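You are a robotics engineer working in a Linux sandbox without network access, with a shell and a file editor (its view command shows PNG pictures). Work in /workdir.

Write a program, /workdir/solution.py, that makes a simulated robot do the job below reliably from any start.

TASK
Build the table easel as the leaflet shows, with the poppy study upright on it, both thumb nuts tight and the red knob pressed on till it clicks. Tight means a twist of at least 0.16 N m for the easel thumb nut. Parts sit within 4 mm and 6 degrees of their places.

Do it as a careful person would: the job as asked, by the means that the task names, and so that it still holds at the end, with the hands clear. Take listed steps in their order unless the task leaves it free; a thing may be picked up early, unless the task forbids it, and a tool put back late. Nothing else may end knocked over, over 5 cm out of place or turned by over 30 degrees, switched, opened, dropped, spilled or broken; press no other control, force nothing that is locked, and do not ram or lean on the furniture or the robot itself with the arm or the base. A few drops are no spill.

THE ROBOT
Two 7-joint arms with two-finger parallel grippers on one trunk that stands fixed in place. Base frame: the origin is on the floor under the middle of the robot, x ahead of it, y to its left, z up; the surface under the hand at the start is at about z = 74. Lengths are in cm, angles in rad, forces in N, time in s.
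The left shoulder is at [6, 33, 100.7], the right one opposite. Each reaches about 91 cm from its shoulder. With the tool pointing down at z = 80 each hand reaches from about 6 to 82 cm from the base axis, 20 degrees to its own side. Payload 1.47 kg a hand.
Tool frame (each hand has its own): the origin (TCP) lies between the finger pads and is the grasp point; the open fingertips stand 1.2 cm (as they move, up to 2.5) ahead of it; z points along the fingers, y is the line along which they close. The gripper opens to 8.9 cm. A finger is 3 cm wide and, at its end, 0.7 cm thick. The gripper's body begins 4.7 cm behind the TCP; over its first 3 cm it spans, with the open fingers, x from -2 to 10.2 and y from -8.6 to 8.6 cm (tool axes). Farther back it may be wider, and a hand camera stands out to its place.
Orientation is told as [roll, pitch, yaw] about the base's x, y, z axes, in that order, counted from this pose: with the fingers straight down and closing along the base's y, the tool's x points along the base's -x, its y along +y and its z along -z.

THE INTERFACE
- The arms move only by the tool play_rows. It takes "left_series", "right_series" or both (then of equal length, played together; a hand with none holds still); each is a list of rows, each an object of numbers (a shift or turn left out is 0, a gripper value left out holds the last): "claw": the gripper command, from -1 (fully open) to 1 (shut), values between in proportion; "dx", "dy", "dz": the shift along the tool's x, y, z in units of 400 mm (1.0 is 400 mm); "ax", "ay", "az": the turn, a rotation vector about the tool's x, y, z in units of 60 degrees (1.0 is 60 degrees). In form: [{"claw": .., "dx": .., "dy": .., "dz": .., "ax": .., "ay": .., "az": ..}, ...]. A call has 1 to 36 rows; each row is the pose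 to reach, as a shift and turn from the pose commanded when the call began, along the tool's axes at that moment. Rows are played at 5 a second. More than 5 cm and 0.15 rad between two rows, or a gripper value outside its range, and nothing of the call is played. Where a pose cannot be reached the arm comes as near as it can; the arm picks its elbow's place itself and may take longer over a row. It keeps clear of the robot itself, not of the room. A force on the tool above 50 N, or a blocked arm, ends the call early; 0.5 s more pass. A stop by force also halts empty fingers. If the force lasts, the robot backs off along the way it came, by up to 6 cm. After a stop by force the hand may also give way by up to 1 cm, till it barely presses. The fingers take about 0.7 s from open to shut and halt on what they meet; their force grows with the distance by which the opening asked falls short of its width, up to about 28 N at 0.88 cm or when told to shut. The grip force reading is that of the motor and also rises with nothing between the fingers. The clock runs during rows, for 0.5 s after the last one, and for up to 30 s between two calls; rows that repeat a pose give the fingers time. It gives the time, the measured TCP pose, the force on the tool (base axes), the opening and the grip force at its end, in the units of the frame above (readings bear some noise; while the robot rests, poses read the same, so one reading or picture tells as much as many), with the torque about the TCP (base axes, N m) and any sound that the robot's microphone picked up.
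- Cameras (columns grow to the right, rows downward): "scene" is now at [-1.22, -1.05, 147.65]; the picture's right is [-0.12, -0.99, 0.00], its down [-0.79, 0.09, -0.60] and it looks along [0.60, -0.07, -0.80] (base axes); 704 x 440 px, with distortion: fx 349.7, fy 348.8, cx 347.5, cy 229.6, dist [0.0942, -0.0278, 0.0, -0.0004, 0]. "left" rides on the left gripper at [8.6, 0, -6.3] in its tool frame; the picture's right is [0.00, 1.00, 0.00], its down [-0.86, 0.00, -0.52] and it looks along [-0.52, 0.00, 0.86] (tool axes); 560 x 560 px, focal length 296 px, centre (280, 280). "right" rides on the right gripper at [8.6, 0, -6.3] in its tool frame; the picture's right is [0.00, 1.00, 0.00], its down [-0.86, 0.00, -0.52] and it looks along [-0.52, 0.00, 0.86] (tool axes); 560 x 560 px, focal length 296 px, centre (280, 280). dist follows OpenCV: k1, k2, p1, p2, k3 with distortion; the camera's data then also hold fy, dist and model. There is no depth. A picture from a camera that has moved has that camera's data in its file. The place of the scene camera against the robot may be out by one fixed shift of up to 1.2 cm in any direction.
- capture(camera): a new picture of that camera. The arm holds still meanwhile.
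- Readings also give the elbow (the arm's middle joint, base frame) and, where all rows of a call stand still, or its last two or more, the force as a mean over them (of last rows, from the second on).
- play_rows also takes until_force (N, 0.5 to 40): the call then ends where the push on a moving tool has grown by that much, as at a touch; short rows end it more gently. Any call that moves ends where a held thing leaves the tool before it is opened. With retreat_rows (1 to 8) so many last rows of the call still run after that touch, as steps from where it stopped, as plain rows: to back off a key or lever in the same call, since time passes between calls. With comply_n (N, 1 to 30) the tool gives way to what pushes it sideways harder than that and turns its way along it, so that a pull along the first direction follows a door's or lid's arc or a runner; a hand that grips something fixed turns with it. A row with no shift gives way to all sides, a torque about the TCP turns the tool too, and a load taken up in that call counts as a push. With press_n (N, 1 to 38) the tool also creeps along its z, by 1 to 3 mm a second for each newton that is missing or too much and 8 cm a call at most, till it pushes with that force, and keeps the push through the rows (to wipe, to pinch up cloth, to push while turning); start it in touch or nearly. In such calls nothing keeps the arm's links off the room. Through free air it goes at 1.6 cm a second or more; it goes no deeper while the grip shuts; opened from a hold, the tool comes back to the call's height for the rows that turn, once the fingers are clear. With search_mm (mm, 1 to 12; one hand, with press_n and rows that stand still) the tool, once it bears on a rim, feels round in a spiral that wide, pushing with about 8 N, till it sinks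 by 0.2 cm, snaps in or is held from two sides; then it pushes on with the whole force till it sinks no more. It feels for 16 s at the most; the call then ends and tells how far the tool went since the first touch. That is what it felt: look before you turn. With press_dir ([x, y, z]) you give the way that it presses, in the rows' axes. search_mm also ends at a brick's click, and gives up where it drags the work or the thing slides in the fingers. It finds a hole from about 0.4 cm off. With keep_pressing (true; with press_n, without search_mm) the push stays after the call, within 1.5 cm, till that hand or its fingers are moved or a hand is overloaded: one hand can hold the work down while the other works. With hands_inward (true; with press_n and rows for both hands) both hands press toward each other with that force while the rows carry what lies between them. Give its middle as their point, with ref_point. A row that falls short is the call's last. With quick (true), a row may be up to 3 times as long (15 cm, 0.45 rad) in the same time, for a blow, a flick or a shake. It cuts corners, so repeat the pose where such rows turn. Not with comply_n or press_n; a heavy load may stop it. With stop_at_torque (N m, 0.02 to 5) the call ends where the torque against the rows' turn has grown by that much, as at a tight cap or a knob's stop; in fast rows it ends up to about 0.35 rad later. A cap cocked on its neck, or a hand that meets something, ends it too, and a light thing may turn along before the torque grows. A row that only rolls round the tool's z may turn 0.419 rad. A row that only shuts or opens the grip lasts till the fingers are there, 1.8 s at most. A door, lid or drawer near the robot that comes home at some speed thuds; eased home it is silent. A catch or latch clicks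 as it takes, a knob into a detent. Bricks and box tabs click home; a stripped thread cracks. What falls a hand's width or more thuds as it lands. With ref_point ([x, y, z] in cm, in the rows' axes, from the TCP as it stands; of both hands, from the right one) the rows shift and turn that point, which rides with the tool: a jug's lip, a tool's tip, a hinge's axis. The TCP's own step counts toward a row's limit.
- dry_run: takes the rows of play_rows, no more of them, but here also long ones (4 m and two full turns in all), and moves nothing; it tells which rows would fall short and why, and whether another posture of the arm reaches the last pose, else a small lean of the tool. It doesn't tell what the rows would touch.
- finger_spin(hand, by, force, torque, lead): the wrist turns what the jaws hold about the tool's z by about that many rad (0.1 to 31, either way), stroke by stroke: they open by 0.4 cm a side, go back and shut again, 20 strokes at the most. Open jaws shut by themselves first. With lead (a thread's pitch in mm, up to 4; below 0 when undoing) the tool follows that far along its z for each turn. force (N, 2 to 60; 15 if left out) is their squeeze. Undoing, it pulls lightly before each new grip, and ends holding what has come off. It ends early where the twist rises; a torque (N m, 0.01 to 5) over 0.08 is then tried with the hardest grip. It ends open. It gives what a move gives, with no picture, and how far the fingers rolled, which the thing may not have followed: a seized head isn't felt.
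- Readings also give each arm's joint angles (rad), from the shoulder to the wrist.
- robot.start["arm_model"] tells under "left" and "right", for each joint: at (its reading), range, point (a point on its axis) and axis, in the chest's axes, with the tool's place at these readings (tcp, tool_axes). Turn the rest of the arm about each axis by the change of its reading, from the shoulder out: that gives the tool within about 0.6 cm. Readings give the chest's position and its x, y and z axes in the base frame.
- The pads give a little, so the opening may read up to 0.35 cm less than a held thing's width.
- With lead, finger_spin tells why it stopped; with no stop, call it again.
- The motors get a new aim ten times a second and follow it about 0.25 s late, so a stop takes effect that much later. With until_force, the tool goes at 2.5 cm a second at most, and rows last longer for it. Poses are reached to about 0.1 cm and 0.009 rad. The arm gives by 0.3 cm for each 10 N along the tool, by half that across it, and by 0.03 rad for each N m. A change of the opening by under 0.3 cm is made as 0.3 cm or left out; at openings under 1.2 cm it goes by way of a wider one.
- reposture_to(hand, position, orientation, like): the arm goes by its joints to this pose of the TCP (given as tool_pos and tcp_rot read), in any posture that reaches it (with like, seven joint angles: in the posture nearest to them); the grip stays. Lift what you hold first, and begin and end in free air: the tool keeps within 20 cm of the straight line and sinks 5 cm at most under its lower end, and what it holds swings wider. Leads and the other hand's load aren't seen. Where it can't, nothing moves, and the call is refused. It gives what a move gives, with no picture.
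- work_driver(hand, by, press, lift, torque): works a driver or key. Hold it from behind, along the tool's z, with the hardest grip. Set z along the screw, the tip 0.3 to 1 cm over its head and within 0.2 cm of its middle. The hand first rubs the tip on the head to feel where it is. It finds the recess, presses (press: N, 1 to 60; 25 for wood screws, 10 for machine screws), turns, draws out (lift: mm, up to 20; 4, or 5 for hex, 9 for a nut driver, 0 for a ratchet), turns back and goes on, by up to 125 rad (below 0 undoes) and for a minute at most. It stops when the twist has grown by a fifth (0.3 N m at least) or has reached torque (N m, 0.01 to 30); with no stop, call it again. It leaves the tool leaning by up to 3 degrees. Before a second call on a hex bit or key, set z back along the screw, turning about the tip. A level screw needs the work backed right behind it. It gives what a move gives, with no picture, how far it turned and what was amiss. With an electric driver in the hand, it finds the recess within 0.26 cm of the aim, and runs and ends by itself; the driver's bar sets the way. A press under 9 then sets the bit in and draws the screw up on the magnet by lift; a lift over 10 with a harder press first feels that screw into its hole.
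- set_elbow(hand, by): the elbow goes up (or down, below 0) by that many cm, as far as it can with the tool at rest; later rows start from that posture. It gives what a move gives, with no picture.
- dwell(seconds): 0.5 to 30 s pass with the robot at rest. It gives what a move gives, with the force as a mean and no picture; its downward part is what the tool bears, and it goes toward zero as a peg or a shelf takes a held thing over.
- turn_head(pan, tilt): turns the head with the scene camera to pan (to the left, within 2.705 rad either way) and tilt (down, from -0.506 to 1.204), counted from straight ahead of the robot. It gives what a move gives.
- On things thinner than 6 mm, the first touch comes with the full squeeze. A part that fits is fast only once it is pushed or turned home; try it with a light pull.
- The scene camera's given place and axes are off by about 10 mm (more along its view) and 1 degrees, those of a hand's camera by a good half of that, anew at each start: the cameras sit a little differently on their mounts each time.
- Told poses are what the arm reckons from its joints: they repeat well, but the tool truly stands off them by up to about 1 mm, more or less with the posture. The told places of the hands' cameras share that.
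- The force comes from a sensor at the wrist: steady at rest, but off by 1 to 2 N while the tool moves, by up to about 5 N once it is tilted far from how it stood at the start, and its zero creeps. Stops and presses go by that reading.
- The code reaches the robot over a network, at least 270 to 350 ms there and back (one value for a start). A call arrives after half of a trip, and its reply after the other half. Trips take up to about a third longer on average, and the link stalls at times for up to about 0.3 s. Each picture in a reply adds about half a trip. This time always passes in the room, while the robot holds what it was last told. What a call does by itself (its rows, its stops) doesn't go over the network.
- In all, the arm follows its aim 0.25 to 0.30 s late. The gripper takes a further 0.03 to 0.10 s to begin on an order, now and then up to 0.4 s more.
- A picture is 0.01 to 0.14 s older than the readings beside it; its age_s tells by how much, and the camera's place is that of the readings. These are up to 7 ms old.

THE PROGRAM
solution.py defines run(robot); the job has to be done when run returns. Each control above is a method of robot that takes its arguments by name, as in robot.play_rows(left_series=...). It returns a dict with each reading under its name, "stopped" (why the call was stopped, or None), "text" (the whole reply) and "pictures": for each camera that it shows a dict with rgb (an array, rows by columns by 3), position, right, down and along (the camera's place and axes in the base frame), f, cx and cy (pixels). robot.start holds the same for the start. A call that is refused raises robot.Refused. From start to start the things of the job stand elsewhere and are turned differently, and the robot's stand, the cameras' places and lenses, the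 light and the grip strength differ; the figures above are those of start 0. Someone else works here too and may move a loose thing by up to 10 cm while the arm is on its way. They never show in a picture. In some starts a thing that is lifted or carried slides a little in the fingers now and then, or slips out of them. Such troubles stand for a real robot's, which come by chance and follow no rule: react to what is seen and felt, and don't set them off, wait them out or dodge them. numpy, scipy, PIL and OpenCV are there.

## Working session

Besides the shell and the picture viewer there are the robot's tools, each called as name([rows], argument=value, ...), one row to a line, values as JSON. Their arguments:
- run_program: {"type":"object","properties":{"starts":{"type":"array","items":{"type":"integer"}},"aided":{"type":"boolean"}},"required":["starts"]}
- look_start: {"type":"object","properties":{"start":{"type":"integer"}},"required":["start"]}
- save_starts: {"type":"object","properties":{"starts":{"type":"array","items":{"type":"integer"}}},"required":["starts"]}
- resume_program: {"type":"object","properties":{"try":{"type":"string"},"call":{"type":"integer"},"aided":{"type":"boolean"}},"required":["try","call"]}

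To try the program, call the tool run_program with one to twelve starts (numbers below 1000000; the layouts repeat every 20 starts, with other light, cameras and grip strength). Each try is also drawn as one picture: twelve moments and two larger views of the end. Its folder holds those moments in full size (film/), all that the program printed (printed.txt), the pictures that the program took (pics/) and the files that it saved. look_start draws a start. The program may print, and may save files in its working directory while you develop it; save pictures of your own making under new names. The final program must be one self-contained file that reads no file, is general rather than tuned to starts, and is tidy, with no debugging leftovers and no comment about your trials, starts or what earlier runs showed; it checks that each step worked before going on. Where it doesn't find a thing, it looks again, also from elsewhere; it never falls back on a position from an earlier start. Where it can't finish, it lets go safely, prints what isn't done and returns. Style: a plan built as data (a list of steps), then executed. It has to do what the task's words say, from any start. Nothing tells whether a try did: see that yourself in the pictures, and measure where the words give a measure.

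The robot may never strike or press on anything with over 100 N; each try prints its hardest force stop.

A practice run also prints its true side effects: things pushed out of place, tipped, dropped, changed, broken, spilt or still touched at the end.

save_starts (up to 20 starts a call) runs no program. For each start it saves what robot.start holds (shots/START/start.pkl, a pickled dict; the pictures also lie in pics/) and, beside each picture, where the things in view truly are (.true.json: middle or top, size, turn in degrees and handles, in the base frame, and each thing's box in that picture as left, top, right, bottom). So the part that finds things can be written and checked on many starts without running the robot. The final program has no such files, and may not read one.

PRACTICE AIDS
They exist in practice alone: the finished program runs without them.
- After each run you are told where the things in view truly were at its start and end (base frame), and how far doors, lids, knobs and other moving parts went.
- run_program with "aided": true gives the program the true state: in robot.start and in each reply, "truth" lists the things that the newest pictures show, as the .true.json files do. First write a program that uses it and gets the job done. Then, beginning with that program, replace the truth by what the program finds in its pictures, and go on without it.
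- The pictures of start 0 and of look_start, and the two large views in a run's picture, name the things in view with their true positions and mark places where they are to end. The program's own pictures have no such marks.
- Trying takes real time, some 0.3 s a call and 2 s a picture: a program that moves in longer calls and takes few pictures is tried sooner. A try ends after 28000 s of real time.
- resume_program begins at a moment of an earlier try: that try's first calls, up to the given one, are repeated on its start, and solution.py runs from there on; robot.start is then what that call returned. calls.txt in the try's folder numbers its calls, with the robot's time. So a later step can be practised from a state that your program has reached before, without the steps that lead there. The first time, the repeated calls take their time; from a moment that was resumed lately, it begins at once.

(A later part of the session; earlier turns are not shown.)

run_program(starts=[40,41,42,43,44,45,46,47,48,49,50,51])

```text
start 40: the program ran to its end; ended at 993 s after 443 calls; force stops 0; side effects: ea slot tipped; picture: runs/019_start40/film.png
truly, at the start (base frame, cm): easel base middle [67.9, -10.3, 75.4], turned -70.0 degrees; easel upright middle [48.0, 31.8, 74.8], turned -68.0 degrees; easel brace middle [69.8, 6.6, 76.4], turned -80.0 degrees; shelf pin middle [43.4, -16.7, 76.0], turned -101.0 degrees; steel washer middle [41.9, -24.1, 75.6], turned -101.0 degrees; easel upright middle [61.0, 23.1, 74.8], turned -82.0 degrees; easel brace middle [76.5, 6.1, 76.4], turned -105.0 degrees; shelf pin middle [42.6, -20.4, 76.0], turned -101.0 degrees; steel washer middle [41.1, -27.9, 75.6], turned -101.0 degrees; easel ledge middle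 [51.7, 2.7, 75.1], turned -88.0 degrees; easel mast middle [61.3, 17.9, 74.5], turned -92.0 degrees; easel cross rail middle [36.8, 6.4, 74.6], turned 89.0 degrees; poppy study board middle [60.6, -36.2, 81.5], turned -66.0 degrees; top clamp middle [82.8, 20.5, 74.9], turned 176.0 degrees; small water pot middle [61.3, -51.4, 76.5], turned 131.0 degrees; brush beaker middle [51.1, -14.1, 77.1], turned 107.0 degrees
truly, at the end (base frame, cm): easel base middle [59.4, -3.7, 75.4], turned -18.0 degrees; easel upright middle [67.1, -4.1, 84.6], turned 162.0 degrees; easel brace middle [68.0, -1.3, 77.2], turned -18.0 degrees; shelf pin middle [67.1, -4.1, 80.4], turned -18.0 degrees; steel washer middle [41.9, -24.1, 75.6], turned -101.0 degrees; easel upright middle [52.8, 0.5, 84.6], turned 162.0 degrees; easel brace middle [53.7, 3.3, 77.2], turned -18.0 degrees; shelf pin middle [52.8, 0.5, 80.4], turned -18.0 degrees; steel washer middle [41.1, -27.9, 75.6], turned -101.0 degrees; easel ledge middle [46.8, -51.1, 75.1], turned 60.0 degrees; easel mast middle [61.3, 17.9, 74.5], turned -92.0 degrees; easel cross rail middle [36.8, 6.4, 74.6], turned 89.0 degrees; poppy study board middle [51.2, -47.2, 76.9], turned -66.0 degrees; top clamp middle [82.8, 20.5, 74.9], turned 176.0 degrees; small water pot middle [61.7, -52.6, 76.5], turned 136.0 degrees; brush beaker middle [38.9, -10.7, 75.8], turned -11.0 degrees
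trouble: the ledge cannot be found
done up to left pin t 992.7 wall 1954

start 41: the program ran to its end; ended at 1233 s after 567 calls; force stops 0; side effects: none; picture: runs/019_start41/film.png
truly, at the start (base frame, cm): easel base middle [53.1, -20.8, 75.4], turned 93.0 degrees; easel upright middle [36.5, 20.7, 74.8], turned -110.0 degrees; easel brace middle [46.4, -4.9, 76.4], turned -59.0 degrees; shelf pin middle [32.7, -28.1, 76.0], turned -88.0 degrees; steel washer middle [32.9, -35.7, 75.6], turned -88.0 degrees; easel upright middle [40.1, 13.3, 74.8], turned -94.0 degrees; easel brace middle [64.0, -1.2, 76.4], turned -103.0 degrees; shelf pin middle [32.8, -31.9, 76.0], turned -88.0 degrees; steel washer middle [33.0, -39.5, 75.6], turned -88.0 degrees; easel ledge middle [38.5, -11.6, 75.1], turned -99.0 degrees; easel mast middle [44.0, 6.8, 74.5], turned -92.0 degrees; easel cross rail middle [28.9, -6.0, 74.6], turned -82.0 degrees; poppy study board middle [62.2, -45.3, 81.5], turned -66.0 degrees; top clamp middle [62.8, 7.4, 74.9], turned -36.0 degrees; small water pot middle [50.2, -39.4, 76.5], turned -55.0 degrees; brush beaker middle [39.6, -57.4, 77.1], turned -173.0 degrees
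truly, at the end (base frame, cm): easel base middle [51.0, -9.6, 75.4], turned 21.0 degrees; easel upright middle [43.3, -10.4, 84.6], turned -161.0 degrees; easel brace middle [56.3, -2.3, 77.2], turned 21.0 degrees; shelf pin middle [43.3, -10.5, 80.4], turned 19.0 degrees; steel washer middle [43.3, -10.5, 93.3], turned -31.0 degrees; easel upright middle [57.3, -5.1, 84.6], turned -160.0 degrees; easel brace middle [42.3, -7.7, 77.2], turned 21.0 degrees; shelf pin middle [57.3, -5.0, 80.4], turned 17.0 degrees; steel washer middle [57.3, -5.1, 93.3], turned 0.0 degrees; easel ledge middle [50.7, -8.7, 81.8], turned 21.0 degrees; easel mast middle [50.3, -7.7, 87.0], turned -159.0 degrees; easel cross rail middle [50.3, -7.8, 92.6], turned 21.0 degrees; poppy study board middle [51.0, -9.6, 88.9], turned 21.0 degrees; top clamp middle [50.5, -8.3, 96.0], turned 21.0 degrees; small water pot middle [46.3, -16.8, 77.3], turned -174.0 degrees; brush beaker middle [59.4, -11.8, 77.9], turned -113.0 degrees
done up to brush beaker t 1232.5 wall 3709

start 42: the program ran to its end; ended at 90 s after 45 calls; force stops 1, the hardest at 50 N; side effects: none; picture: runs/019_start42/film.png
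truly, at the start (base frame, cm): easel base middle [60.9, -11.0, 75.4], turned -76.0 degrees; easel upright middle [57.6, 29.9, 74.8], turned -90.0 degrees; easel brace middle [45.7, 6.0, 76.4], turned -65.0 degrees; shelf pin middle [40.9, -24.3, 76.0], turned -98.0 degrees; steel washer middle [39.9, -31.9, 75.6], turned -98.0 degrees; easel upright middle [50.7, 23.1, 74.8], turned -109.0 degrees; easel brace middle [64.1, 4.7, 76.4], turned -101.0 degrees; shelf pin middle [40.4, -28.1, 76.0], turned -98.0 degrees; steel washer middle [39.4, -35.6, 75.6], turned -98.0 degrees; easel ledge middle [43.4, -7.4, 75.1], turned -82.0 degrees; easel mast middle [48.6, 12.0, 74.5], turned -80.0 degrees; easel cross rail middle [34.2, -8.3, 74.6], turned 98.0 degrees; poppy study board middle [60.0, -34.2, 81.5], turned -89.0 degrees; top clamp middle [70.1, 11.1, 74.9], turned -112.0 degrees; small water pot middle [48.3, -30.3, 76.5], turned 3.0 degrees; brush beaker middle [40.1, -47.3, 77.1], turned 128.0 degrees
truly, at the end (base frame, cm): easel base middle [60.5, -6.7, 75.4], turned -80.0 degrees; easel upright middle [57.6, 29.9, 74.8], turned -90.0 degrees; easel brace middle [45.7, 6.0, 76.4], turned -65.0 degrees; shelf pin middle [40.9, -24.3, 76.0], turned -98.0 degrees; steel washer middle [39.9, -31.9, 75.6], turned -98.0 degrees; easel upright middle [50.7, 23.1, 74.8], turned -109.0 degrees; easel brace middle [63.1, 10.7, 74.5], turned -59.0 degrees; shelf pin middle [40.4, -28.1, 76.0], turned -98.0 degrees; steel washer middle [39.4, -35.6, 75.6], turned -98.0 degrees; easel ledge middle [53.7, -48.0, 75.1], turned 120.0 degrees; easel mast middle [48.6, 12.0, 74.5], turned -80.0 degrees; easel cross rail middle [34.2, -8.3, 74.6], turned 98.0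 degrees; poppy study board middle [59.7, -25.5, 81.5], turned -79.0 degrees; top clamp middle [70.1, 11.1, 74.9], turned -112.0 degrees; small water pot middle [48.3, -30.3, 76.5], turned 3.0 degrees; brush beaker middle [40.1, -47.3, 77.1], turned 128.0 degrees
trouble: no hand can get at the brace
done up to None t 89.8 wall 215

start 43: the program ran to its end; ended at 1130 s after 496 calls; force stops 0; side effects: ea slot tipped; picture: runs/019_start43/film.png
truly, at the start (base frame, cm): easel base middle [56.3, -15.9, 75.4], turned 10.0 degrees; easel upright middle [42.9, 26.2, 74.8], turned -96.0 degrees; easel brace middle [55.1, 1.0, 76.4], turned -77.0 degrees; shelf pin middle [32.3, -19.0, 76.0], turned -76.0 degrees; steel washer middle [34.1, -26.4, 75.6], turned -76.0 degrees; easel upright middle [45.2, 18.6, 74.8], turned -101.0 degrees; easel brace middle [65.7, 3.7, 76.4], turned -103.0 degrees; shelf pin middle [33.2, -22.7, 76.0], turned -76.0 degrees; steel washer middle [34.9, -30.1, 75.6], turned -76.0 degrees; easel ledge middle [36.9, -4.1, 75.1], turned -95.0 degrees; easel mast middle [49.9, 11.6, 74.5], turned -82.0 degrees; easel cross rail middle [28.5, -2.1, 74.6], turned -94.0 degrees; poppy study board middle [54.8, -37.5, 81.5], turned -90.0 degrees; top clamp middle [72.3, 18.3, 74.9], turned 42.0 degrees; small water pot middle [65.4, -31.7, 76.5], turned -65.0 degrees; brush beaker middle [34.2, -44.2, 77.1], turned 109.0 degrees
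truly, at the end (base frame, cm): easel base middle [54.1, -10.2, 75.4], turned -1.0 degrees; easel upright middle [46.7, -8.1, 84.6], turned 177.0 degrees; easel brace middle [61.7, -5.5, 77.2], turned -1.0 degrees; shelf pin middle [46.6, -8.1, 80.4], turned -5.0 degrees; steel washer middle [46.6, -8.1, 93.3], turned -70.0 degrees; easel upright middle [61.6, -8.4, 84.6], turned 178.0 degrees; easel brace middle [46.7, -5.2, 77.2], turned -1.0 degrees; shelf pin middle [61.6, -8.4, 80.4], turned -3.0 degrees; easel ledge middle [54.2, -9.2, 81.8], turned -1.0 degrees; easel mast middle [54.2, -8.2, 87.0], turned 179.0 degrees; easel cross rail middle [54.1, -8.3, 92.6], turned 179.0 degrees; poppy study board middle [63.9, -47.0, 79.4], turned -91.0 degrees; top clamp middle [72.3, 18.3, 74.9], turned 42.0 degrees; small water pot middle [65.7, -42.3, 76.5], turned -62.0 degrees; brush beaker middle [34.2, -44.2, 77.1], turned 109.0 degrees; easel thumb nut middle [46.7, -8.1, 94.1], turned 132.0 degrees
trouble: no hand can get at the study
done up to left thumb nut t 1129.8 wall 3409

start 44: the program ran to its end; ended at 1283 s after 612 calls; force stops 0; side effects: ea brushes on the floor; picture: runs/019_start44/film.png
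truly, at the start (base frame, cm): easel base middle [71.3, -14.6, 75.4], turned -91.0 degrees; easel upright middle [59.1, 26.7, 74.8], turned -86.0 degrees; easel brace middle [60.2, 6.4, 76.4], turned -90.0 degrees; shelf pin middle [57.5, -21.2, 76.0], turned -97.0 degrees; steel washer middle [56.6, -28.8, 75.6], turned -97.0 degrees; easel upright middle [53.8, 20.1, 74.8], turned -103.0 degrees; easel brace middle [70.2, 8.3, 76.4], turned -88.0 degrees; shelf pin middle [57.1, -25.0, 76.0], turned -97.0 degrees; steel washer middle [56.2, -32.6, 75.6], turned -97.0 degrees; easel ledge middle [57.0, -7.0, 75.1], turned -85.0 degrees; easel mast middle [61.9, 13.0, 74.5], turned -86.0 degrees; easel cross rail middle [47.2, -1.3, 74.6], turned -81.0 degrees; poppy study board middle [74.5, -36.1, 81.5], turned -99.0 degrees; top clamp middle [86.0, 16.4, 74.9], turned 169.0 degrees; small water pot middle [65.1, -55.4, 76.5], turned -170.0 degrees; brush beaker middle [52.4, -39.8, 77.1], turned -9.0 degrees
truly, at the end (base frame, cm): easel base middle [59.2, -7.4, 75.4], turned -19.0 degrees; easel upright middle [66.9, -8.0, 84.6], turned 160.0 degrees; easel brace middle [67.9, -5.3, 77.2], turned -19.0 degrees; shelf pin middle [66.9, -8.0, 80.4], turned -20.0 degrees; easel upright middle [52.7, -3.1, 84.6], turned 159.0 degrees; easel brace middle [53.7, -0.3, 77.2], turned -19.0 degrees; shelf pin middle [52.7, -3.1, 80.4], turned -19.0 degrees; steel washer middle [52.7, -3.1, 93.3], turned -90.0 degrees; easel ledge middle [59.5, -6.5, 81.8], turned -19.0 degrees; easel mast middle [59.8, -5.5, 87.0], turned 161.0 degrees; easel cross rail middle [59.7, -5.5, 92.6], turned -19.0 degrees; poppy study board middle [59.2, -7.4, 88.9], turned -19.0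 degrees; top clamp middle [59.7, -6.0, 96.0], turned -19.0 degrees; small water pot middle [65.1, -55.4, 76.5], turned -170.0 degrees; brush beaker middle [76.8, -43.9, 1.8], turned -162.0 degrees; easel thumb nut middle [52.8, -3.1, 94.1], turned -21.0 degrees
trouble: no hand can get at the knob
done up to top clamp t 1282.5 wall 3833

start 45: the program ran to its end; ended at 1566 s after 784 calls; force stops 1, the hardest at 50 N; side effects: ea mast is still touched; ea knob is still touched; picture: runs/019_start45/film.png
truly, at the start (base frame, cm): easel base middle [51.8, -8.9, 75.4], turned -65.0 degrees; easel upright middle [41.7, 33.2, 74.8], turned -77.0 degrees; easel brace middle [42.3, 8.8, 76.4], turned -92.0 degrees; shelf pin middle [29.9, -15.1, 76.0], turned -86.0 degrees; steel washer middle [30.4, -22.7, 75.6], turned -86.0 degrees; easel upright middle [34.0, 25.6, 74.8], turned -104.0 degrees; easel brace middle [59.5, 8.3, 76.4], turned -115.0 degrees; shelf pin middle [30.2, -18.9, 76.0], turned -86.0 degrees; steel washer middle [30.7, -26.5, 75.6], turned -86.0 degrees; easel ledge middle [34.5, 5.3, 75.1], turned -92.0 degrees; easel mast middle [39.0, 19.4, 74.5], turned -91.0 degrees; easel cross rail middle [25.9, 2.4, 74.6], turned -84.0 degrees; poppy study board middle [48.1, -33.4, 81.5], turned -122.0 degrees; top clamp middle [59.6, 31.0, 74.9], turned -50.0 degrees; small water pot middle [27.4, -38.2, 76.5], turned -22.0 degrees; brush beaker middle [21.0, -22.0, 77.1], turned -47.0 degrees
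truly, at the end (base frame, cm): easel base middle [53.5, 1.8, 75.4], turned 14.0 degrees; easel upright middle [37.8, -31.4, 83.0], turned 107.0 degrees; easel brace middle [59.6, 8.4, 77.2], turned 14.0 degrees; shelf pin middle [46.2, -44.5, 80.2], turned -95.0 degrees; steel washer middle [38.5, -46.9, 90.7], turned -81.0 degrees; easel upright middle [42.3, -45.7, 83.0], turned -73.0 degrees; easel brace middle [45.0, 4.8, 77.2], turned 14.0 degrees; shelf pin middle [41.6, -30.3, 80.2], turned -96.0 degrees; steel washer middle [33.9, -32.6, 90.7], turned -147.0 degrees; easel ledge middle [40.6, -38.4, 79.9], turned -73.0 degrees; easel mast middle [34.1, -41.8, 100.1], turned 110.0 degrees; easel cross rail middle [36.5, -39.6, 90.1], turned 108.0 degrees; poppy study board middle [36.2, -38.4, 85.7], turned -72.0 degrees; top clamp middle [35.3, -40.5, 92.7], turned -72.0 degrees; small water pot middle [27.4, -38.2, 76.5], turned -22.0 degrees; brush beaker middle [21.0, -22.0, 77.1], turned -47.0 degrees
trouble: the mast is not where it was
done up to top clamp t 1566.1 wall 6493

start 46: the program ran to its end; ended at 1408 s after 666 calls; force stops 2, the hardest at 66 N; side effects: none; picture: runs/019_start46/film.png
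truly, at the start (base frame, cm): easel base middle [62.0, -4.9, 75.4], turned -77.0 degrees; easel upright middle [47.6, 28.9, 74.8], turned -93.0 degrees; easel brace middle [61.7, 15.0, 76.4], turned -107.0 degrees; shelf pin middle [39.9, -16.3, 76.0], turned -66.0 degrees; steel washer middle [43.1, -23.2, 75.6], turned -66.0 degrees; easel upright middle [47.5, 24.3, 74.8], turned -91.0 degrees; easel brace middle [61.5, 10.8, 76.4], turned -88.0 degrees; shelf pin middle [41.5, -19.7, 76.0], turned -66.0 degrees; steel washer middle [44.6, -26.7, 75.6], turned -66.0 degrees; easel ledge middle [44.1, 4.1, 75.1], turned -85.0 degrees; easel mast middle [45.7, 17.4, 74.5], turned -92.0 degrees; easel cross rail middle [35.3, 0.9, 74.6], turned -91.0 degrees; poppy study board middle [59.5, -28.0, 81.5], turned -89.0 degrees; top clamp middle [61.5, 26.5, 74.9], turned 76.0 degrees; small water pot middle [61.9, -45.8, 76.5], turned -111.0 degrees; brush beaker middle [49.7, -48.0, 77.1], turned 25.0 degrees
truly, at the end (base frame, cm): easel base middle [54.3, -6.7, 75.4], turned 11.0 degrees; easel upright middle [46.6, -6.2, 84.6], turned -170.0 degrees; easel brace middle [60.8, -0.4, 77.2], turned 11.0 degrees; easel upright middle [61.3, -3.3, 84.6], turned -170.0 degrees; easel brace middle [46.0, -3.4, 77.2], turned 11.0 degrees; steel washer middle [46.6, -6.2, 93.3], turned -14.0 degrees; easel ledge middle [54.1, -5.7, 81.8], turned 11.0 degrees; easel mast middle [54.0, -4.7, 87.0], turned -169.0 degrees; easel cross rail middle [53.9, -4.8, 92.6], turned -169.0 degrees; poppy study board middle [54.5, -6.7, 88.9], turned 11.0 degrees; top clamp middle [54.1, -5.3, 96.0], turned 11.0 degrees; small water pot middle [48.5, -13.0, 77.3], turned -77.0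 degrees; brush beaker middle [62.2, -10.3, 77.9], turned -96.0 degrees; easel thumb nut middle [61.3, -3.3, 94.1], turned 154.0 degrees; easel thumb nut middle [46.7, -6.3, 94.1], turned -86.0 degrees; mast knob middle [54.0, -4.7, 99.6], turned -144.0 degrees
done up to brush beaker t 1408.2 wall 4494

start 47: the program ran to its end; ended at 1302 s after 591 calls; force stops 0; side effects: none; picture: runs/019_start47/film.png
truly, at the start (base frame, cm): easel base middle [59.3, -10.6, 75.4], turned -97.0 degrees; easel upright middle [54.2, 28.1, 74.8], turned -63.0 degrees; easel brace middle [54.4, 4.3, 76.4], turned -103.0 degrees; shelf pin middle [45.0, -18.2, 76.0], turned -94.0 degrees; steel washer middle [44.5, -25.7, 75.6], turned -94.0 degrees; easel upright middle [43.5, 17.6, 74.8], turned -94.0 degrees; easel brace middle [69.7, 8.3, 76.4], turned -106.0 degrees; shelf pin middle [44.7, -21.9, 76.0], turned -94.0 degrees; steel washer middle [44.2, -29.5, 75.6], turned -94.0 degrees; easel ledge middle [42.0, -1.2, 75.1], turned -85.0 degrees; easel mast middle [51.6, 12.1, 74.5], turned -93.0 degrees; easel cross rail middle [34.1, -3.0, 74.6], turned -87.0 degrees; poppy study board middle [62.2, -36.7, 81.5], turned -98.0 degrees; top clamp middle [83.8, 4.7, 74.9], turned -104.0 degrees; small water pot middle [46.6, -36.9, 76.5], turned -31.0 degrees; brush beaker middle [44.7, -46.3, 77.1], turned -44.0 degrees
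truly, at the end (base frame, cm): easel base middle [54.3, -7.3, 75.4], turned -3.0 degrees; easel upright middle [61.9, -5.7, 84.6], turned 177.0 degrees; easel brace middle [62.0, -2.8, 77.2], turned -3.0 degrees; shelf pin middle [47.0, -4.8, 80.4], turned -3.0 degrees; steel washer middle [61.9, -5.7, 93.3], turned -64.0 degrees; easel upright middle [47.0, -5.0, 84.6], turned 176.0 degrees; easel brace middle [47.1, -2.1, 77.2], turned -3.0 degrees; shelf pin middle [61.9, -5.8, 80.4], turned -3.0 degrees; steel washer middle [47.0, -5.0, 93.3], turned -134.0 degrees; easel ledge middle [54.4, -6.3, 81.8], turned -3.0 degrees; easel mast middle [54.4, -5.3, 87.0], turned 178.0 degrees; easel cross rail middle [54.4, -5.4, 92.6], turned -2.0 degrees; poppy study board middle [54.4, -7.3, 88.9], turned -2.0 degrees; top clamp middle [54.5, -5.9, 96.1], turned -2.0 degrees; small water pot middle [47.1, -12.0, 77.3], turned -98.0 degrees; brush beaker middle [61.1, -12.7, 77.9], turned -45.0 degrees
done up to brush beaker t 1302.0 wall 3969

start 48: the program ran to its end; ended at 455 s after 272 calls; force stops 0; side effects: none; picture: runs/019_start48/film.png
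truly, at the start (base frame, cm): easel base middle [59.0, -10.1, 75.4], turned -83.0 degrees; easel upright middle [44.7, 27.4, 74.8], turned -90.0 degrees; easel brace middle [51.9, 6.7, 76.4], turned -126.0 degrees; shelf pin middle [41.8, -17.4, 76.0], turned -83.0 degrees; steel washer middle [42.7, -24.9, 75.6], turned -83.0 degrees; easel upright middle [52.8, 19.7, 74.8], turned -102.0 degrees; easel brace middle [62.1, 5.8, 76.4], turned -70.0 degrees; shelf pin middle [42.2, -21.2, 76.0], turned -83.0 degrees; steel washer middle [43.1, -28.7, 75.6], turned -83.0 degrees; easel ledge middle [38.9, 0.0, 75.1], turned 72.0 degrees; easel mast middle [50.0, 13.0, 74.5], turned -90.0 degrees; easel cross rail middle [34.1, -29.4, 74.6], turned -99.0 degrees; poppy study board middle [64.8, -40.0, 81.5], turned -111.0 degrees; top clamp middle [66.5, 25.0, 74.9], turned 84.0 degrees; small water pot middle [49.3, -45.3, 76.5], turned -28.0 degrees; brush beaker middle [50.8, -35.9, 77.1], turned 172.0 degrees
truly, at the end (base frame, cm): easel base middle [54.6, -5.6, 75.4], turned -31.0 degrees; easel upright middle [49.1, 0.0, 84.6], turned -121.0 degrees; easel brace middle [63.5, -5.2, 77.2], turned -31.0 degrees; shelf pin middle [47.6, -3.5, 77.2], turned -14.0 degrees; steel washer middle [42.7, -24.9, 75.6], turned -83.0 degrees; easel upright middle [62.1, -7.7, 84.6], turned 149.0 degrees; easel brace middle [50.6, 2.4, 77.2], turned -31.0 degrees; shelf pin middle [62.1, -7.6, 80.4], turned -31.0 degrees; steel washer middle [43.1, -28.7, 75.6], turned -83.0 degrees; easel ledge middle [38.9, 0.0, 75.1], turned 72.0 degrees; easel mast middle [50.0, 13.0, 74.5], turned -90.0 degrees; easel cross rail middle [34.1, -29.4, 74.6], turned -99.0 degrees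; poppy study board middle [64.6, -40.3, 81.5], turned -111.0 degrees; top clamp middle [66.5, 25.0, 74.9], turned 84.0 degrees; small water pot middle [49.3, -45.3, 76.5], turned -28.0 degrees; brush beaker middle [50.8, -35.9, 77.1], turned 172.0 degrees
trouble: the right arm was stopped on its way
done up to right pin t 454.5 wall 1024

start 49: the program ran to its end; ended at 1025 s after 525 calls; force stops 0; side effects: ea slot tipped; ea ledge on the floor; picture: runs/019_start49/film.png
truly, at the start (base frame, cm): easel base middle [70.8, -2.4, 75.4], turned -15.0 degrees; easel upright middle [63.8, 30.9, 74.8], turned -91.0 degrees; easel brace middle [63.7, 10.5, 76.4], turned -94.0 degrees; shelf pin middle [48.8, -16.4, 76.0], turned -90.0 degrees; steel washer middle [48.8, -24.0, 75.6], turned -90.0 degrees; easel upright middle [63.3, 24.3, 74.8], turned -95.0 degrees; easel brace middle [72.3, 10.5, 76.4], turned -95.0 degrees; shelf pin middle [48.8, -20.2, 76.0], turned -90.0 degrees; steel washer middle [48.8, -27.8, 75.6], turned -90.0 degrees; easel ledge middle [53.8, 0.5, 75.1], turned -90.0 degrees; easel mast middle [62.8, 14.5, 74.5], turned -88.0 degrees; easel cross rail middle [47.1, 2.4, 74.6], turned -85.0 degrees; poppy study board middle [66.0, -31.9, 81.5], turned -66.0 degrees; top clamp middle [88.8, 19.6, 74.9], turned -10.0 degrees; small water pot middle [56.3, -44.6, 76.5], turned -166.0 degrees; brush beaker middle [56.0, -36.4, 77.1], turned 39.0 degrees
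truly, at the end (base frame, cm): easel base middle [54.0, -4.3, 75.4], turned -17.0 degrees; easel upright middle [61.7, -4.6, 84.6], turned 163.0 degrees; easel brace middle [48.3, 2.6, 77.2], turned -17.0 degrees; shelf pin middle [61.7, -4.8, 80.4], turned -17.0 degrees; steel washer middle [48.8, -24.0, 75.6], turned -90.0 degrees; easel upright middle [47.4, -0.1, 84.6], turned 162.0 degrees; easel brace middle [62.6, -1.9, 77.2], turned -17.0 degrees; shelf pin middle [47.4, -0.2, 80.4], turned -17.0 degrees; steel washer middle [48.8, -27.8, 75.6], turned -90.0 degrees; easel ledge middle [34.9, 31.2, 0.9], turned 121.0 degrees; easel mast middle [62.8, 14.6, 74.5], turned -88.0 degrees; easel cross rail middle [49.0, -51.0, 74.6], turned -90.0 degrees; poppy study board middle [75.1, -22.1, 76.3], turned -19.0 degrees; top clamp middle [88.8, 19.6, 74.9], turned -10.0 degrees; small water pot middle [56.3, -44.6, 76.5], turned -166.0 degrees; brush beaker middle [56.0, -36.4, 77.1], turned 39.0 degrees
trouble: the ledge cannot be found
done up to left pin t 1025.2 wall 2036

start 50: the program ran to its end; ended at 1075 s after 459 calls; force stops 0; side effects: ea slot tipped; picture: runs/019_start50/film.png
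truly, at the start (base frame, cm): easel base middle [63.2, -8.7, 75.4], turned -79.0 degrees; easel upright middle [46.7, 31.5, 74.8], turned -83.0 degrees; easel brace middle [53.2, 8.7, 76.4], turned -70.0 degrees; shelf pin middle [43.6, -15.3, 76.0], turned -96.0 degrees; steel washer middle [42.8, -22.9, 75.6], turned -96.0 degrees; easel upright middle [49.9, 23.9, 74.8], turned -81.0 degrees; easel brace middle [68.9, 10.4, 76.4], turned -108.0 degrees; shelf pin middle [43.2, -19.1, 76.0], turned -96.0 degrees; steel washer middle [42.4, -26.6, 75.6], turned -96.0 degrees; easel ledge middle [43.2, 2.7, 75.1], turned -94.0 degrees; easel mast middle [49.6, 17.0, 74.5], turned -83.0 degrees; easel cross rail middle [33.4, 17.4, 74.6], turned 88.0 degrees; poppy study board middle [61.4, -30.3, 81.5], turned -87.0 degrees; top clamp middle [70.5, 16.2, 74.9], turned -8.0 degrees; small water pot middle [52.8, -33.7, 76.5], turned -154.0 degrees; brush beaker middle [53.1, -44.6, 77.1], turned 32.0 degrees
truly, at the end (base frame, cm): easel base middle [59.2, -7.8, 75.4], turned -22.0 degrees; easel upright middle [66.9, -8.7, 84.6], turned 157.0 degrees; easel brace middle [68.0, -6.0, 77.2], turned -22.0 degrees; shelf pin middle [66.8, -8.8, 80.4], turned -25.0 degrees; steel washer middle [52.9, -3.2, 93.3], turned -82.0 degrees; easel upright middle [53.0, -3.2, 84.6], turned 157.0 degrees; easel brace middle [54.0, -0.5, 77.2], turned -22.0 degrees; shelf pin middle [52.8, -3.6, 80.4], turned -28.0 degrees; steel washer middle [66.8, -8.7, 93.3], turned 0.0 degrees; easel ledge middle [59.6, -6.8, 81.8], turned -21.0 degrees; easel mast middle [59.9, -5.9, 87.0], turned 159.0 degrees; easel cross rail middle [59.9, -5.9, 92.6], turned 159.0 degrees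; poppy study board middle [72.0, -29.7, 77.0], turned -87.0 degrees; top clamp middle [70.5, 16.2, 74.9], turned -8.0 degrees; small water pot middle [52.8, -33.7, 76.5], turned -154.0 degrees; brush beaker middle [53.1, -44.6, 77.1], turned 32.0 degrees
trouble: no hand can get at the study
done up to left thumb nut t 1074.5 wall 3314

start 51: the program ran to its end; ended at 719 s after 409 calls; force stops 0; side effects: none; picture: runs/019_start51/film.png
truly, at the start (base frame, cm): easel base middle [56.5, -4.7, 75.4], turned 78.0 degrees; easel upright middle [47.1, 29.2, 74.8], turned -100.0 degrees; easel brace middle [47.8, 13.9, 76.4], turned -106.0 degrees; shelf pin middle [33.3, -24.3, 76.0], turned -77.0 degrees; steel washer middle [35.0, -31.7, 75.6], turned -77.0 degrees; easel upright middle [42.7, 24.3, 74.8], turned -90.0 degrees; easel brace middle [56.8, 13.7, 76.4], turned -97.0 degrees; shelf pin middle [34.1, -28.0, 76.0], turned -77.0 degrees; steel washer middle [35.9, -35.4, 75.6], turned -77.0 degrees; easel ledge middle [40.5, 2.8, 75.1], turned -94.0 degrees; easel mast middle [45.8, 19.6, 74.5], turned -94.0 degrees; easel cross rail middle [32.4, 6.2, 74.6], turned -79.0 degrees; poppy study board middle [63.8, -35.6, 81.5], turned -81.0 degrees; top clamp middle [63.5, 13.4, 74.9], turned -64.0 degrees; small water pot middle [55.9, -24.6, 76.5], turned -90.0 degrees; brush beaker middle [54.0, -34.8, 77.1], turned 147.0 degrees
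truly, at the end (base frame, cm): easel base middle [56.1, -3.7, 75.4], turned 2.0 degrees; easel upright middle [63.5, -1.4, 84.6], turned -178.0 degrees; easel brace middle [63.4, 1.5, 77.2], turned 2.0 degrees; steel washer middle [63.5, -1.5, 93.3], turned -21.0 degrees; easel upright middle [48.5, -1.9, 84.6], turned -178.0 degrees; easel brace middle [48.5, 1.0, 77.2], turned 2.0 degrees; shelf pin middle [48.5, -1.9, 80.4], turned -1.0 degrees; steel washer middle [36.5, -37.5, 74.5], turned -76.0 degrees; easel ledge middle [56.1, -2.6, 81.8], turned 2.0 degrees; easel mast middle [56.0, -1.6, 87.0], turned 2.0 degrees; easel cross rail middle [55.9, -1.6, 92.6], turned -178.0 degrees; poppy study board middle [64.1, -35.2, 81.5], turned -75.0 degrees; top clamp middle [63.5, 13.4, 74.9], turned -64.0 degrees; small water pot middle [55.9, -24.6, 76.5], turned -90.0 degrees; brush beaker middle [54.0, -34.8, 77.1], turned 147.0 degrees; easel thumb nut middle [37.2, -41.1, 74.6], turned 9.0 degrees
trouble: no hand can get at the washer
done up to right washer t 718.3 wall 1535
```

```bash
cd /workdir; for s in 40 41 42 43 44 45 46 47 48 49 50 51; do echo "== $s"; grep -E "TROUBLE|GAVE UP|CRASH|found again|missed|hand over|relay|clearing" runs/019_start$s/dbg.txt | cut -c1-130 | head -24; done; cat lg.sh
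```

```text
== 40
  17   40.2 clearing ledge
 111  208.8 relay brace
 121  227.1 found again: brace [69.822  6.855 74.494] [1. 0. 0.] True
 164  296.5 relay brace
 297  550.9 TROUBLE the ledge cannot be found
 333  658.0 TROUBLE the ledge cannot be found
 369  763.4 TROUBLE the ledge cannot be found
 405  869.9 TROUBLE the ledge cannot be found
 441  975.5 TROUBLE the ledge cannot be found
 441  975.5 GAVE UP Traceback (most recent call last):
== 41
  17   38.6 clearing ledge
  32   71.8 clearing brace
 154  280.3 relay brace
== 42
  17   38.7 clearing ledge
  36   83.1 TROUBLE the right arm was stopped on its way
  38   83.1 clearing brace
  38   83.1 TROUBLE no hand can get at the brace
  40   83.1 clearing brace
  40   83.1 TROUBLE no hand can get at the brace
  42   83.1 clearing brace
  42   83.1 TROUBLE no hand can get at the brace
  44   83.1 clearing brace
  44   83.1 TROUBLE no hand can get at the brace
  44   83.1 GAVE UP Traceback (most recent call last):
== 43
  61  118.3 missed
  67  123.0 found again: upright [29.91  19.145 74.783] [ 0.001 -1.     0.   ] True
 121  210.6 relay brace
 270  455.1 TROUBLE in put_in the right arm was stopped on its way
 272  459.6 TROUBLE the right arm was stopped on its way
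 486 1110.0 found again: study [85.78  26.884 85.248] [-0.518 -0.63  -0.578] False
 486 1110.0 relay study
 486 1110.0 TROUBLE no hand can get at the study
 488 1110.0 relay study
 488 1110.0 TROUBLE no hand can get at the study
 490 1110.0 relay study
 490 1110.0 TROUBLE no hand can get at the study
 492 1110.0 relay study
 492 1110.0 TROUBLE no hand can get at the study
 494 1110.0 relay study
 494 1110.0 TROUBLE no hand can get at the study
 494 1110.0 GAVE UP Traceback (most recent call last):
== 44
  17   38.9 clearing ledge
  24   59.8 TROUBLE the ledge slipped out of the fingers
  30   62.9 found again: ledge [57.184 -6.402 74.009] [0.001 0.001 1.   ] True
  30   62.9 clearing ledge
  46   93.5 clearing rail
 137  243.5 relay brace
 162  291.1 TROUBLE the brace slipped out of the fingers
 169  296.0 found again: brace [49.273 17.774 73.996] [-0. -0.  1.] True
 192  332.4 relay brace
 511 1120.5 relay clamp
 534 1162.4 missed
 540 1170.4 found again: clamp [43.579 14.37  73.991] [-0. -0.  1.] True
 565 1206.8 relay knob
 590 1250.9 TROUBLE the knob slipped out of the fingers
 605 1274.3 found again: knob [50.642 15.205 75.436] [ 0.259 -0.83  -0.495] False
 605 1274.3 relay knob
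 605 1274.3 TROUBLE no hand can get at the knob
 607 1274.3 relay knob
 607 1274.3 TROUBLE no hand can get at the knob
 609 1274.3 relay knob
 609 1274.3 TROUBLE no hand can get at the knob
 611 1274.3 relay knob
 611 1274.3 TROUBLE no hand can get at the knob
 611 1274.3 GAVE UP Traceback (most recent call last):
== 45
 121  204.6 relay brace
 166  275.6 missed
 263  440.9 found again: mast [29.351 25.666 74.476] [-0. -1.  0.] True
 604 1301.3 TROUBLE in put_in the knob does not click
 606 1306.0 TROUBLE the knob does not click
 671 1410.4 TROUBLE in put_in the knob does not click
 673 1415.1 TROUBLE the knob does not click
 726 1498.8 TROUBLE in put_in the knob does not click
 728 1503.5 TROUBLE the knob does not click
 754 1529.0 TROUBLE in put_in the knob cannot be lined up
 756 1531.7 TROUBLE the knob cannot be lined up
 777 1550.6 TROUBLE in put_in the mast is not where it was
 779 1554.6 TROUBLE the mast is not where it was
 779 1554.6 GAVE UP Traceback (most recent call last):
== 46
  18   41.0 clearing ledge
 109  209.7 relay brace
 138  263.4 found again: brace [53.889 23.93  74.486] [-1.  0.  0.] True
 138  263.4 relay brace
 180  335.3 relay brace
 346  608.9 TROUBLE in put_in the right arm was stopped on its way
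 348  613.5 TROUBLE the right arm was stopped on its way
 360  629.8 TROUBLE in put_in the right arm was stopped on its way
 362  634.2 TROUBLE the right arm was stopped on its way
 635 1359.3 missed
 641 1365.4 found again: beaker [ 44.382 -47.412  73.994] [ 0.001 -0.     1.   ] True
== 47
  17   41.0 clearing ledge
  33   77.6 clearing brace
 149  270.1 relay brace
 472 1101.1 relay clamp
== 48
  47   98.9 TROUBLE the upright slipped out of the fingers
  53  102.1 found again: upright [34.868 25.212 74.788] [ 0.001 -1.     0.   ] True
 117  203.2 TROUBLE in put_in the right arm was stopped on its way
 119  206.7 TROUBLE the right arm was stopped on its way
 136  227.9 relay brace
 230  385.8 TROUBLE the pin is not in its place
 240  400.6 found again: base [54.565 -5.618 74.016] [ 0.    -0.005  1.   ] True
 248  415.6 found again: pin [47.589 -3.557 77.201] [-0.9   -0.001 -0.436] False
 252  426.3 TROUBLE the right arm was stopped on its way
 258  433.8 TROUBLE the right arm was stopped on its way
 264  441.5 TROUBLE the right arm was stopped on its way
 270  449.8 TROUBLE the right arm was stopped on its way
 270  449.8 GAVE UP Traceback (most recent call last):
== 49
  18   41.3 clearing ledge
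  25   62.2 TROUBLE the ledge slipped out of the fingers
  31   65.4 found again: ledge [54.399  1.188 74.007] [0.002 0.001 1.   ] True
  31   65.4 clearing ledge
  46   89.8 clearing rail
  75  139.0 found again: base [72.068 -9.744 74.013] [0.001 0.001 1.   ] True
 145  251.1 relay brace
 201  346.7 TROUBLE in put_in the brace is stuck on its way
 203  350.8 TROUBLE the brace is stuck on its way
 236  404.9 TROUBLE in put_in the brace is stuck on its way
 238  408.9 TROUBLE the brace is stuck on its way
 258  437.3 relay brace
 268  454.2 found again: brace [64.657 10.291 74.543] [ 0.963 -0.022  0.269] False
 381  627.0 TROUBLE the ledge slipped out of the fingers
 418  714.9 TROUBLE the ledge cannot be found
 453  812.2 TROUBLE the ledge cannot be found
 488  911.7 TROUBLE the ledge cannot be found
 523 1011.9 TROUBLE the ledge cannot be found
 523 1011.9 GAVE UP Traceback (most recent call last):
== 50
  37   87.5 found again: base [59.755 -9.581 74.021] [0.001 0.002 1.   ] True
 128  236.5 relay brace
 377  659.9 missed
 415  861.4 found again: nut [ 42.296 -38.308  74.009] [-0.  0.  1.] True
 449 1062.3 found again: study [ 75.897 -35.112  74.252] [ 0. -1. -0.] True
 449 1062.3 relay study
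 449 1062.3 TROUBLE no hand can get at the study
 451 1062.3 relay study
 451 1062.3 TROUBLE no hand can get at the study
 453 1062.3 relay study
 453 1062.3 TROUBLE no hand can get at the study
 455 1062.3 relay study
 455 1062.3 TROUBLE no hand can get at the study
 457 1062.3 relay study
 457 1062.3 TROUBLE no hand can get at the study
 457 1062.3 GAVE UP Traceback (most recent call last):
== 51
  17   39.3 clearing ledge
  54  111.2 found again: base [54.668 -1.613 74.011] [-0.003  0.001  1.   ] True
 174  325.4 TROUBLE in put_in the right arm was stopped on its way
 176  328.1 TROUBLE the right arm was stopped on its way
 381  674.1 missed
 390  686.8 missed
 398  706.2 relay washer
 398  706.2 TROUBLE no hand can get at the washer
 401  708.9 relay washer
 401  708.9 TROUBLE no hand can get at the washer
 403  708.9 relay washer
 403  708.9 TROUBLE no hand can get at the washer
 405  708.9 relay washer
 405  708.9 TROUBLE no hand can get at the washer
 407  708.9 relay washer
 407  708.9 TROUBLE no hand can get at the washer
 407  708.9 GAVE UP Traceback (most recent call last):
#!/bin/bash
# lg.sh run from-pattern [lines]: compact log
grep -v "^ *[0-9]* *[0-9.]*       " runs/$1/dbg.txt | sed -n "/$2/,\$p" | grep -v "^  File\|^    \S\|^     *[~^]\| None force" | sed 's/stopped in row \([0-9]*\) ([a-z]* hand): the force on the tool changed by as much as was asked;.* force \[/TOUCH \1 [/; s/  */ /g' | cut -c1-170 | head -${3:-80}
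```

```bash
cd /workdir && ./lg.sh 019_start40 "" 60; cat sh.py | head -40
```

```text
"""sh.py rundir n [n...] : overlays of measurement numbers (show.pkl) -> v/s.png ; options -s scale -f (full frame)"""
from dev import *
a=sys.argv[1:]; scale=3; full='-f' in a; a=[x for x in a if x!='-f']; raw='-r' in a; a=[x for x in a if x!='-r']; box=None
if '-s' in a: i=a.index('-s'); scale=float(a[i+1]); del a[i:i+2]
if '-b' in a: i=a.index('-b'); box=int(a[i+1]); del a[i:i+2]
ims=[];labs=[]
for x in a:
    if not x.lstrip('c').isdigit():
        d=x if x.startswith('runs') else 'runs/'+x; L={e[0]:e for e in log(d)}; S={}
        if os.path.exists(d+'/show.pkl'):
            f=open(d+'/show.pkl','rb')
            while 1:
                try: n,o=pickle.load(f); S[n]=o
                except Exception: break
        continue
    for call,ss in (S[int(x)] if x.isdigit() else [(int(x[1:]),[])]):
        im=cv2.imread(L[call][3]['file']); im=cv2.resize(im,None,fx=scale,fy=scale,interpolation=cv2.INTER_CUBIC); im=(255*(im/255.)**.8).astype(np.uint8).copy()
        for px,miss,trust in ss if not raw else []:
            for p,m,t in zip(px,miss,trust): cv2.circle(im,tuple(np.round(((p+.5)*scale-.5)*16).astype(int)),14,(0,255,0) if abs(m)<1.2 and t>.3 else (0,0,255),-1,cv2.LINE_AA,4)
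        if not ss and x.isdigit() and not full: continue
        if ss and not full:
            p=ss[0][0]; lo=p.min(0)-35; hi=p.max(0)+35
            if box: c=(lo+hi)/2; lo=c-box/2; hi=c+box/2
            lo=(np.maximum(lo,0)*scale).astype(int); hi=(hi*scale).astype(int); im=im[lo[1]:hi[1],lo[0]:hi[0]]
        ims.append(im); labs.append(f'{d[5:]} #{x} c{call}')
tile(ims,'v/s.png',1700,labs)sed: -e expression #1, char 0: no previous regular expression
```

View /workdir/runs/019_start40/film.png

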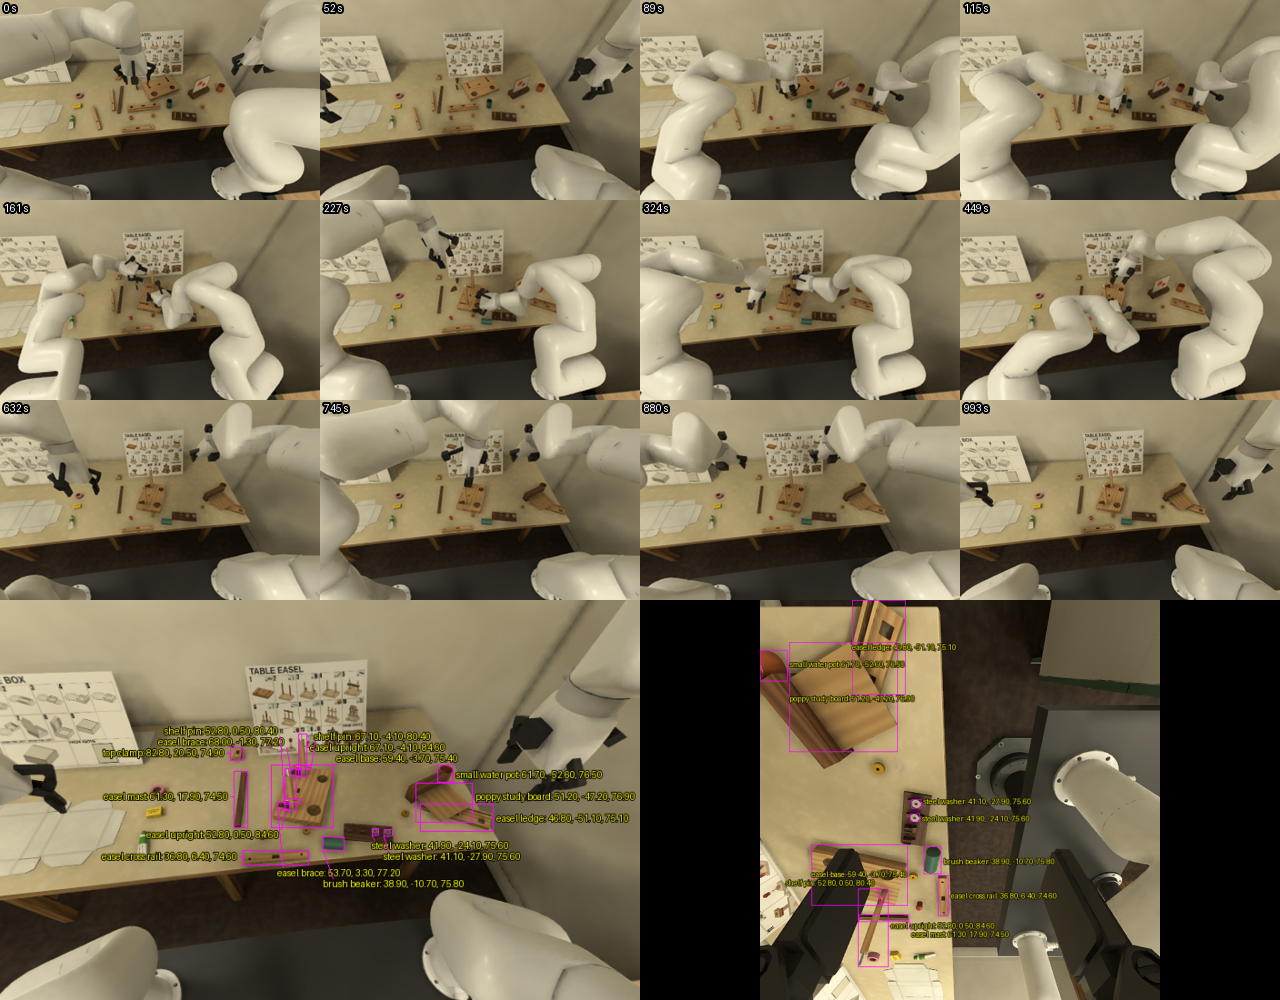

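```bash
cd /workdir && ./lg.sh 019_start40 "STEP left pin" 70; ls runs/019_start40 runs/019_start40/film; sed -n 265,300p runs/019_start40/calls.txt | cut -c1-200
```

```text
 235 407.8 ==== STEP left pin
 235 407.8 grasp pin left 0 0.900 [ 39.227 -19.712 77.619]
 239 418.1 measured [[pin [47] 0.810]] 1.000 #70
 239 418.1 off by [0.048 0.005]
 242 422.6 still there 43 0.814 #71
 245 426.2 measured [[pin [24] 0.620]] 1.000 #72
 245 426.2 in hand [-0.085 0.004 -0.049 0.001 -0. 0.002]
 245 426.2 seating left 2.000 [0 -6.400 0]
 246 426.2 refused reposture_to it found no way there; nothing moved
 249 433.3 viewpoints 114 15 [1.793 1.956 2.027]
 252 437.2 measured [[pin [27 39] 0.880] [upright [19 190] 0.840] [base [174 243] 0.980]] 1.000 #73
 252 437.2 in hand [-0.12 0.016 -0.022 0.002 -0.003 0.005]
 252 437.2 line up [[0.019 -2.855 -0.012]] [0.002 0.001 0. ]
 253 440.3 pushed -0.420 of -0.450
 255 440.3 measured [[pin [26 27] 0.820] [upright [25 187] 0.860] [base [196 234] 0.970]] 1.000 #74
 255 440.3 in hand [-0.087 0.023 -0.048 0.003 -0.002 0.005]
 255 440.3 line up [[0.020 -0.499 0.046]] [ 0.001 -0. -0.002]
 256 444.7 pushed 0.660 of 0.600
 257 447.1 pushed 2.900 of 2.900
 258 449.2 pushed 3.380 of 3.400
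 258 449.2 left 0.020
 263 453.4 measured [[pin [30 27] 0.880] [base [292 253] 0.960]] 1.000 #75
 263 453.4 seated left pin [-0.004 -0.01 -0.003 0.01 -0. -0.012] share 0.877 0.500 True
 263 453.4 STATE left pin
 263 453.4 ==== STEP ledge
 263 453.4 grasp ledge right 0 0.150 [ 48.697 -47.714 76.666]
 265 457.7 measured [[ledge [471] 0.130]] 1.000 #76
 265 457.7 measured [[ledge [471] 0.130]] 3.000 #77
 265 457.7 measured [[ledge [471] 0.130]] 9.000 #78
 297 550.9 TROUBLE the ledge cannot be found
 299 550.9 measured [[base [150 166] 0.970]] 1.000 #79
 299 550.9 grasp ledge right 0 0.240 [ 48.697 -47.714 76.666]
 301 566.2 measured [[ledge [476] 0.270]] 1.000 #80
 301 566.2 measured [[ledge [475] 0.270]] 3.000 #81
 301 566.2 measured [[ledge [475] 0.270]] 9.000 #82
 333 658.0 TROUBLE the ledge cannot be found
 335 658.0 measured [[base [155 174] 0.980]] 1.000 #83
 335 658.0 grasp ledge right 0 0.240 [ 48.697 -47.714 76.666]
 337 672.5 measured [[ledge [475] 0.270]] 1.000 #84
 337 672.5 measured [[ledge [476] 0.280]] 3.000 #85
 337 672.5 measured [[ledge [476] 0.280]] 9.000 #86
 369 763.4 TROUBLE the ledge cannot be found
 371 763.4 measured [[base [153 175] 0.980]] 1.000 #87
 371 763.4 grasp ledge right 0 0.240 [ 48.697 -47.714 76.666]
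 373 778.1 measured [[ledge [475] 0.270]] 1.000 #88
 373 778.1 measured [[ledge [475] 0.270]] 3.000 #89
 373 778.1 measured [[ledge [475] 0.270]] 9.000 #90
 405 869.9 TROUBLE the ledge cannot be found
 407 869.9 measured [[base [149 171] 0.980]] 1.000 #91
 407 869.9 grasp ledge right 0 0.240 [ 48.697 -47.714 76.666]
 409 884.5 measured [[ledge [476] 0.270]] 1.000 #92
 409 884.5 measured [[ledge [475] 0.270]] 3.000 #93
 409 884.5 measured [[ledge [476] 0.270]] 9.000 #94
 441 975.5 TROUBLE the ledge cannot be found
 441 975.5 GAVE UP Traceback (most recent call last):
<run_path>.Impasse: the ledge cannot be found

runs/019_start40:
calls.txt
dbg.txt
film
film.png
log.pkl
pics
printed.txt
show.pkl
solution.py
state_base.pkl
state_left_brace.pkl
state_left_pin.pkl
state_left_upright.pkl
state_right_brace.pkl
state_right_pin.pkl
state_right_upright.pkl
state_stock.pkl

runs/019_start40/film:
00_0s.png
01_52s.png
02_89s.png
03_115s.png
04_161s.png
05_227s.png
06_324s.png
07_449s.png
08_632s.png
09_745s.png
10_880s.png
11_993s.png
265 466.8 s reposture_to
266 467.1 s capture
267 472.4 s reposture_to
268 472.8 s capture
269 483.9 s reposture_to
270 484.2 s capture
271 491.0 s reposture_to
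272 491.3 s capture
273 494.4 s reposture_to
274 494.8 s capture
275 501.1 s reposture_to
276 501.4 s capture
277 507.8 s reposture_to
278 508.2 s capture
279 511.5 s reposture_to
280 511.8 s capture
281 525.2 s reposture_to
282 525.5 s capture
283 532.6 s reposture_to
284 532.9 s capture
285 536.4 s reposture_to
286 536.7 s capture
287 541.2 s reposture_to
288 541.5 s capture
289 547.8 s reposture_to
290 548.1 s capture
291 550.9 s reposture_to
292 551.1 s capture
293 562.1 s capture
294 562.5 s capture
295 566.2 s reposture_to
296 566.5 s capture
297 567.0 s capture
298 567.6 s capture
299 571.4 s reposture_to
300 571.7 s capture
```

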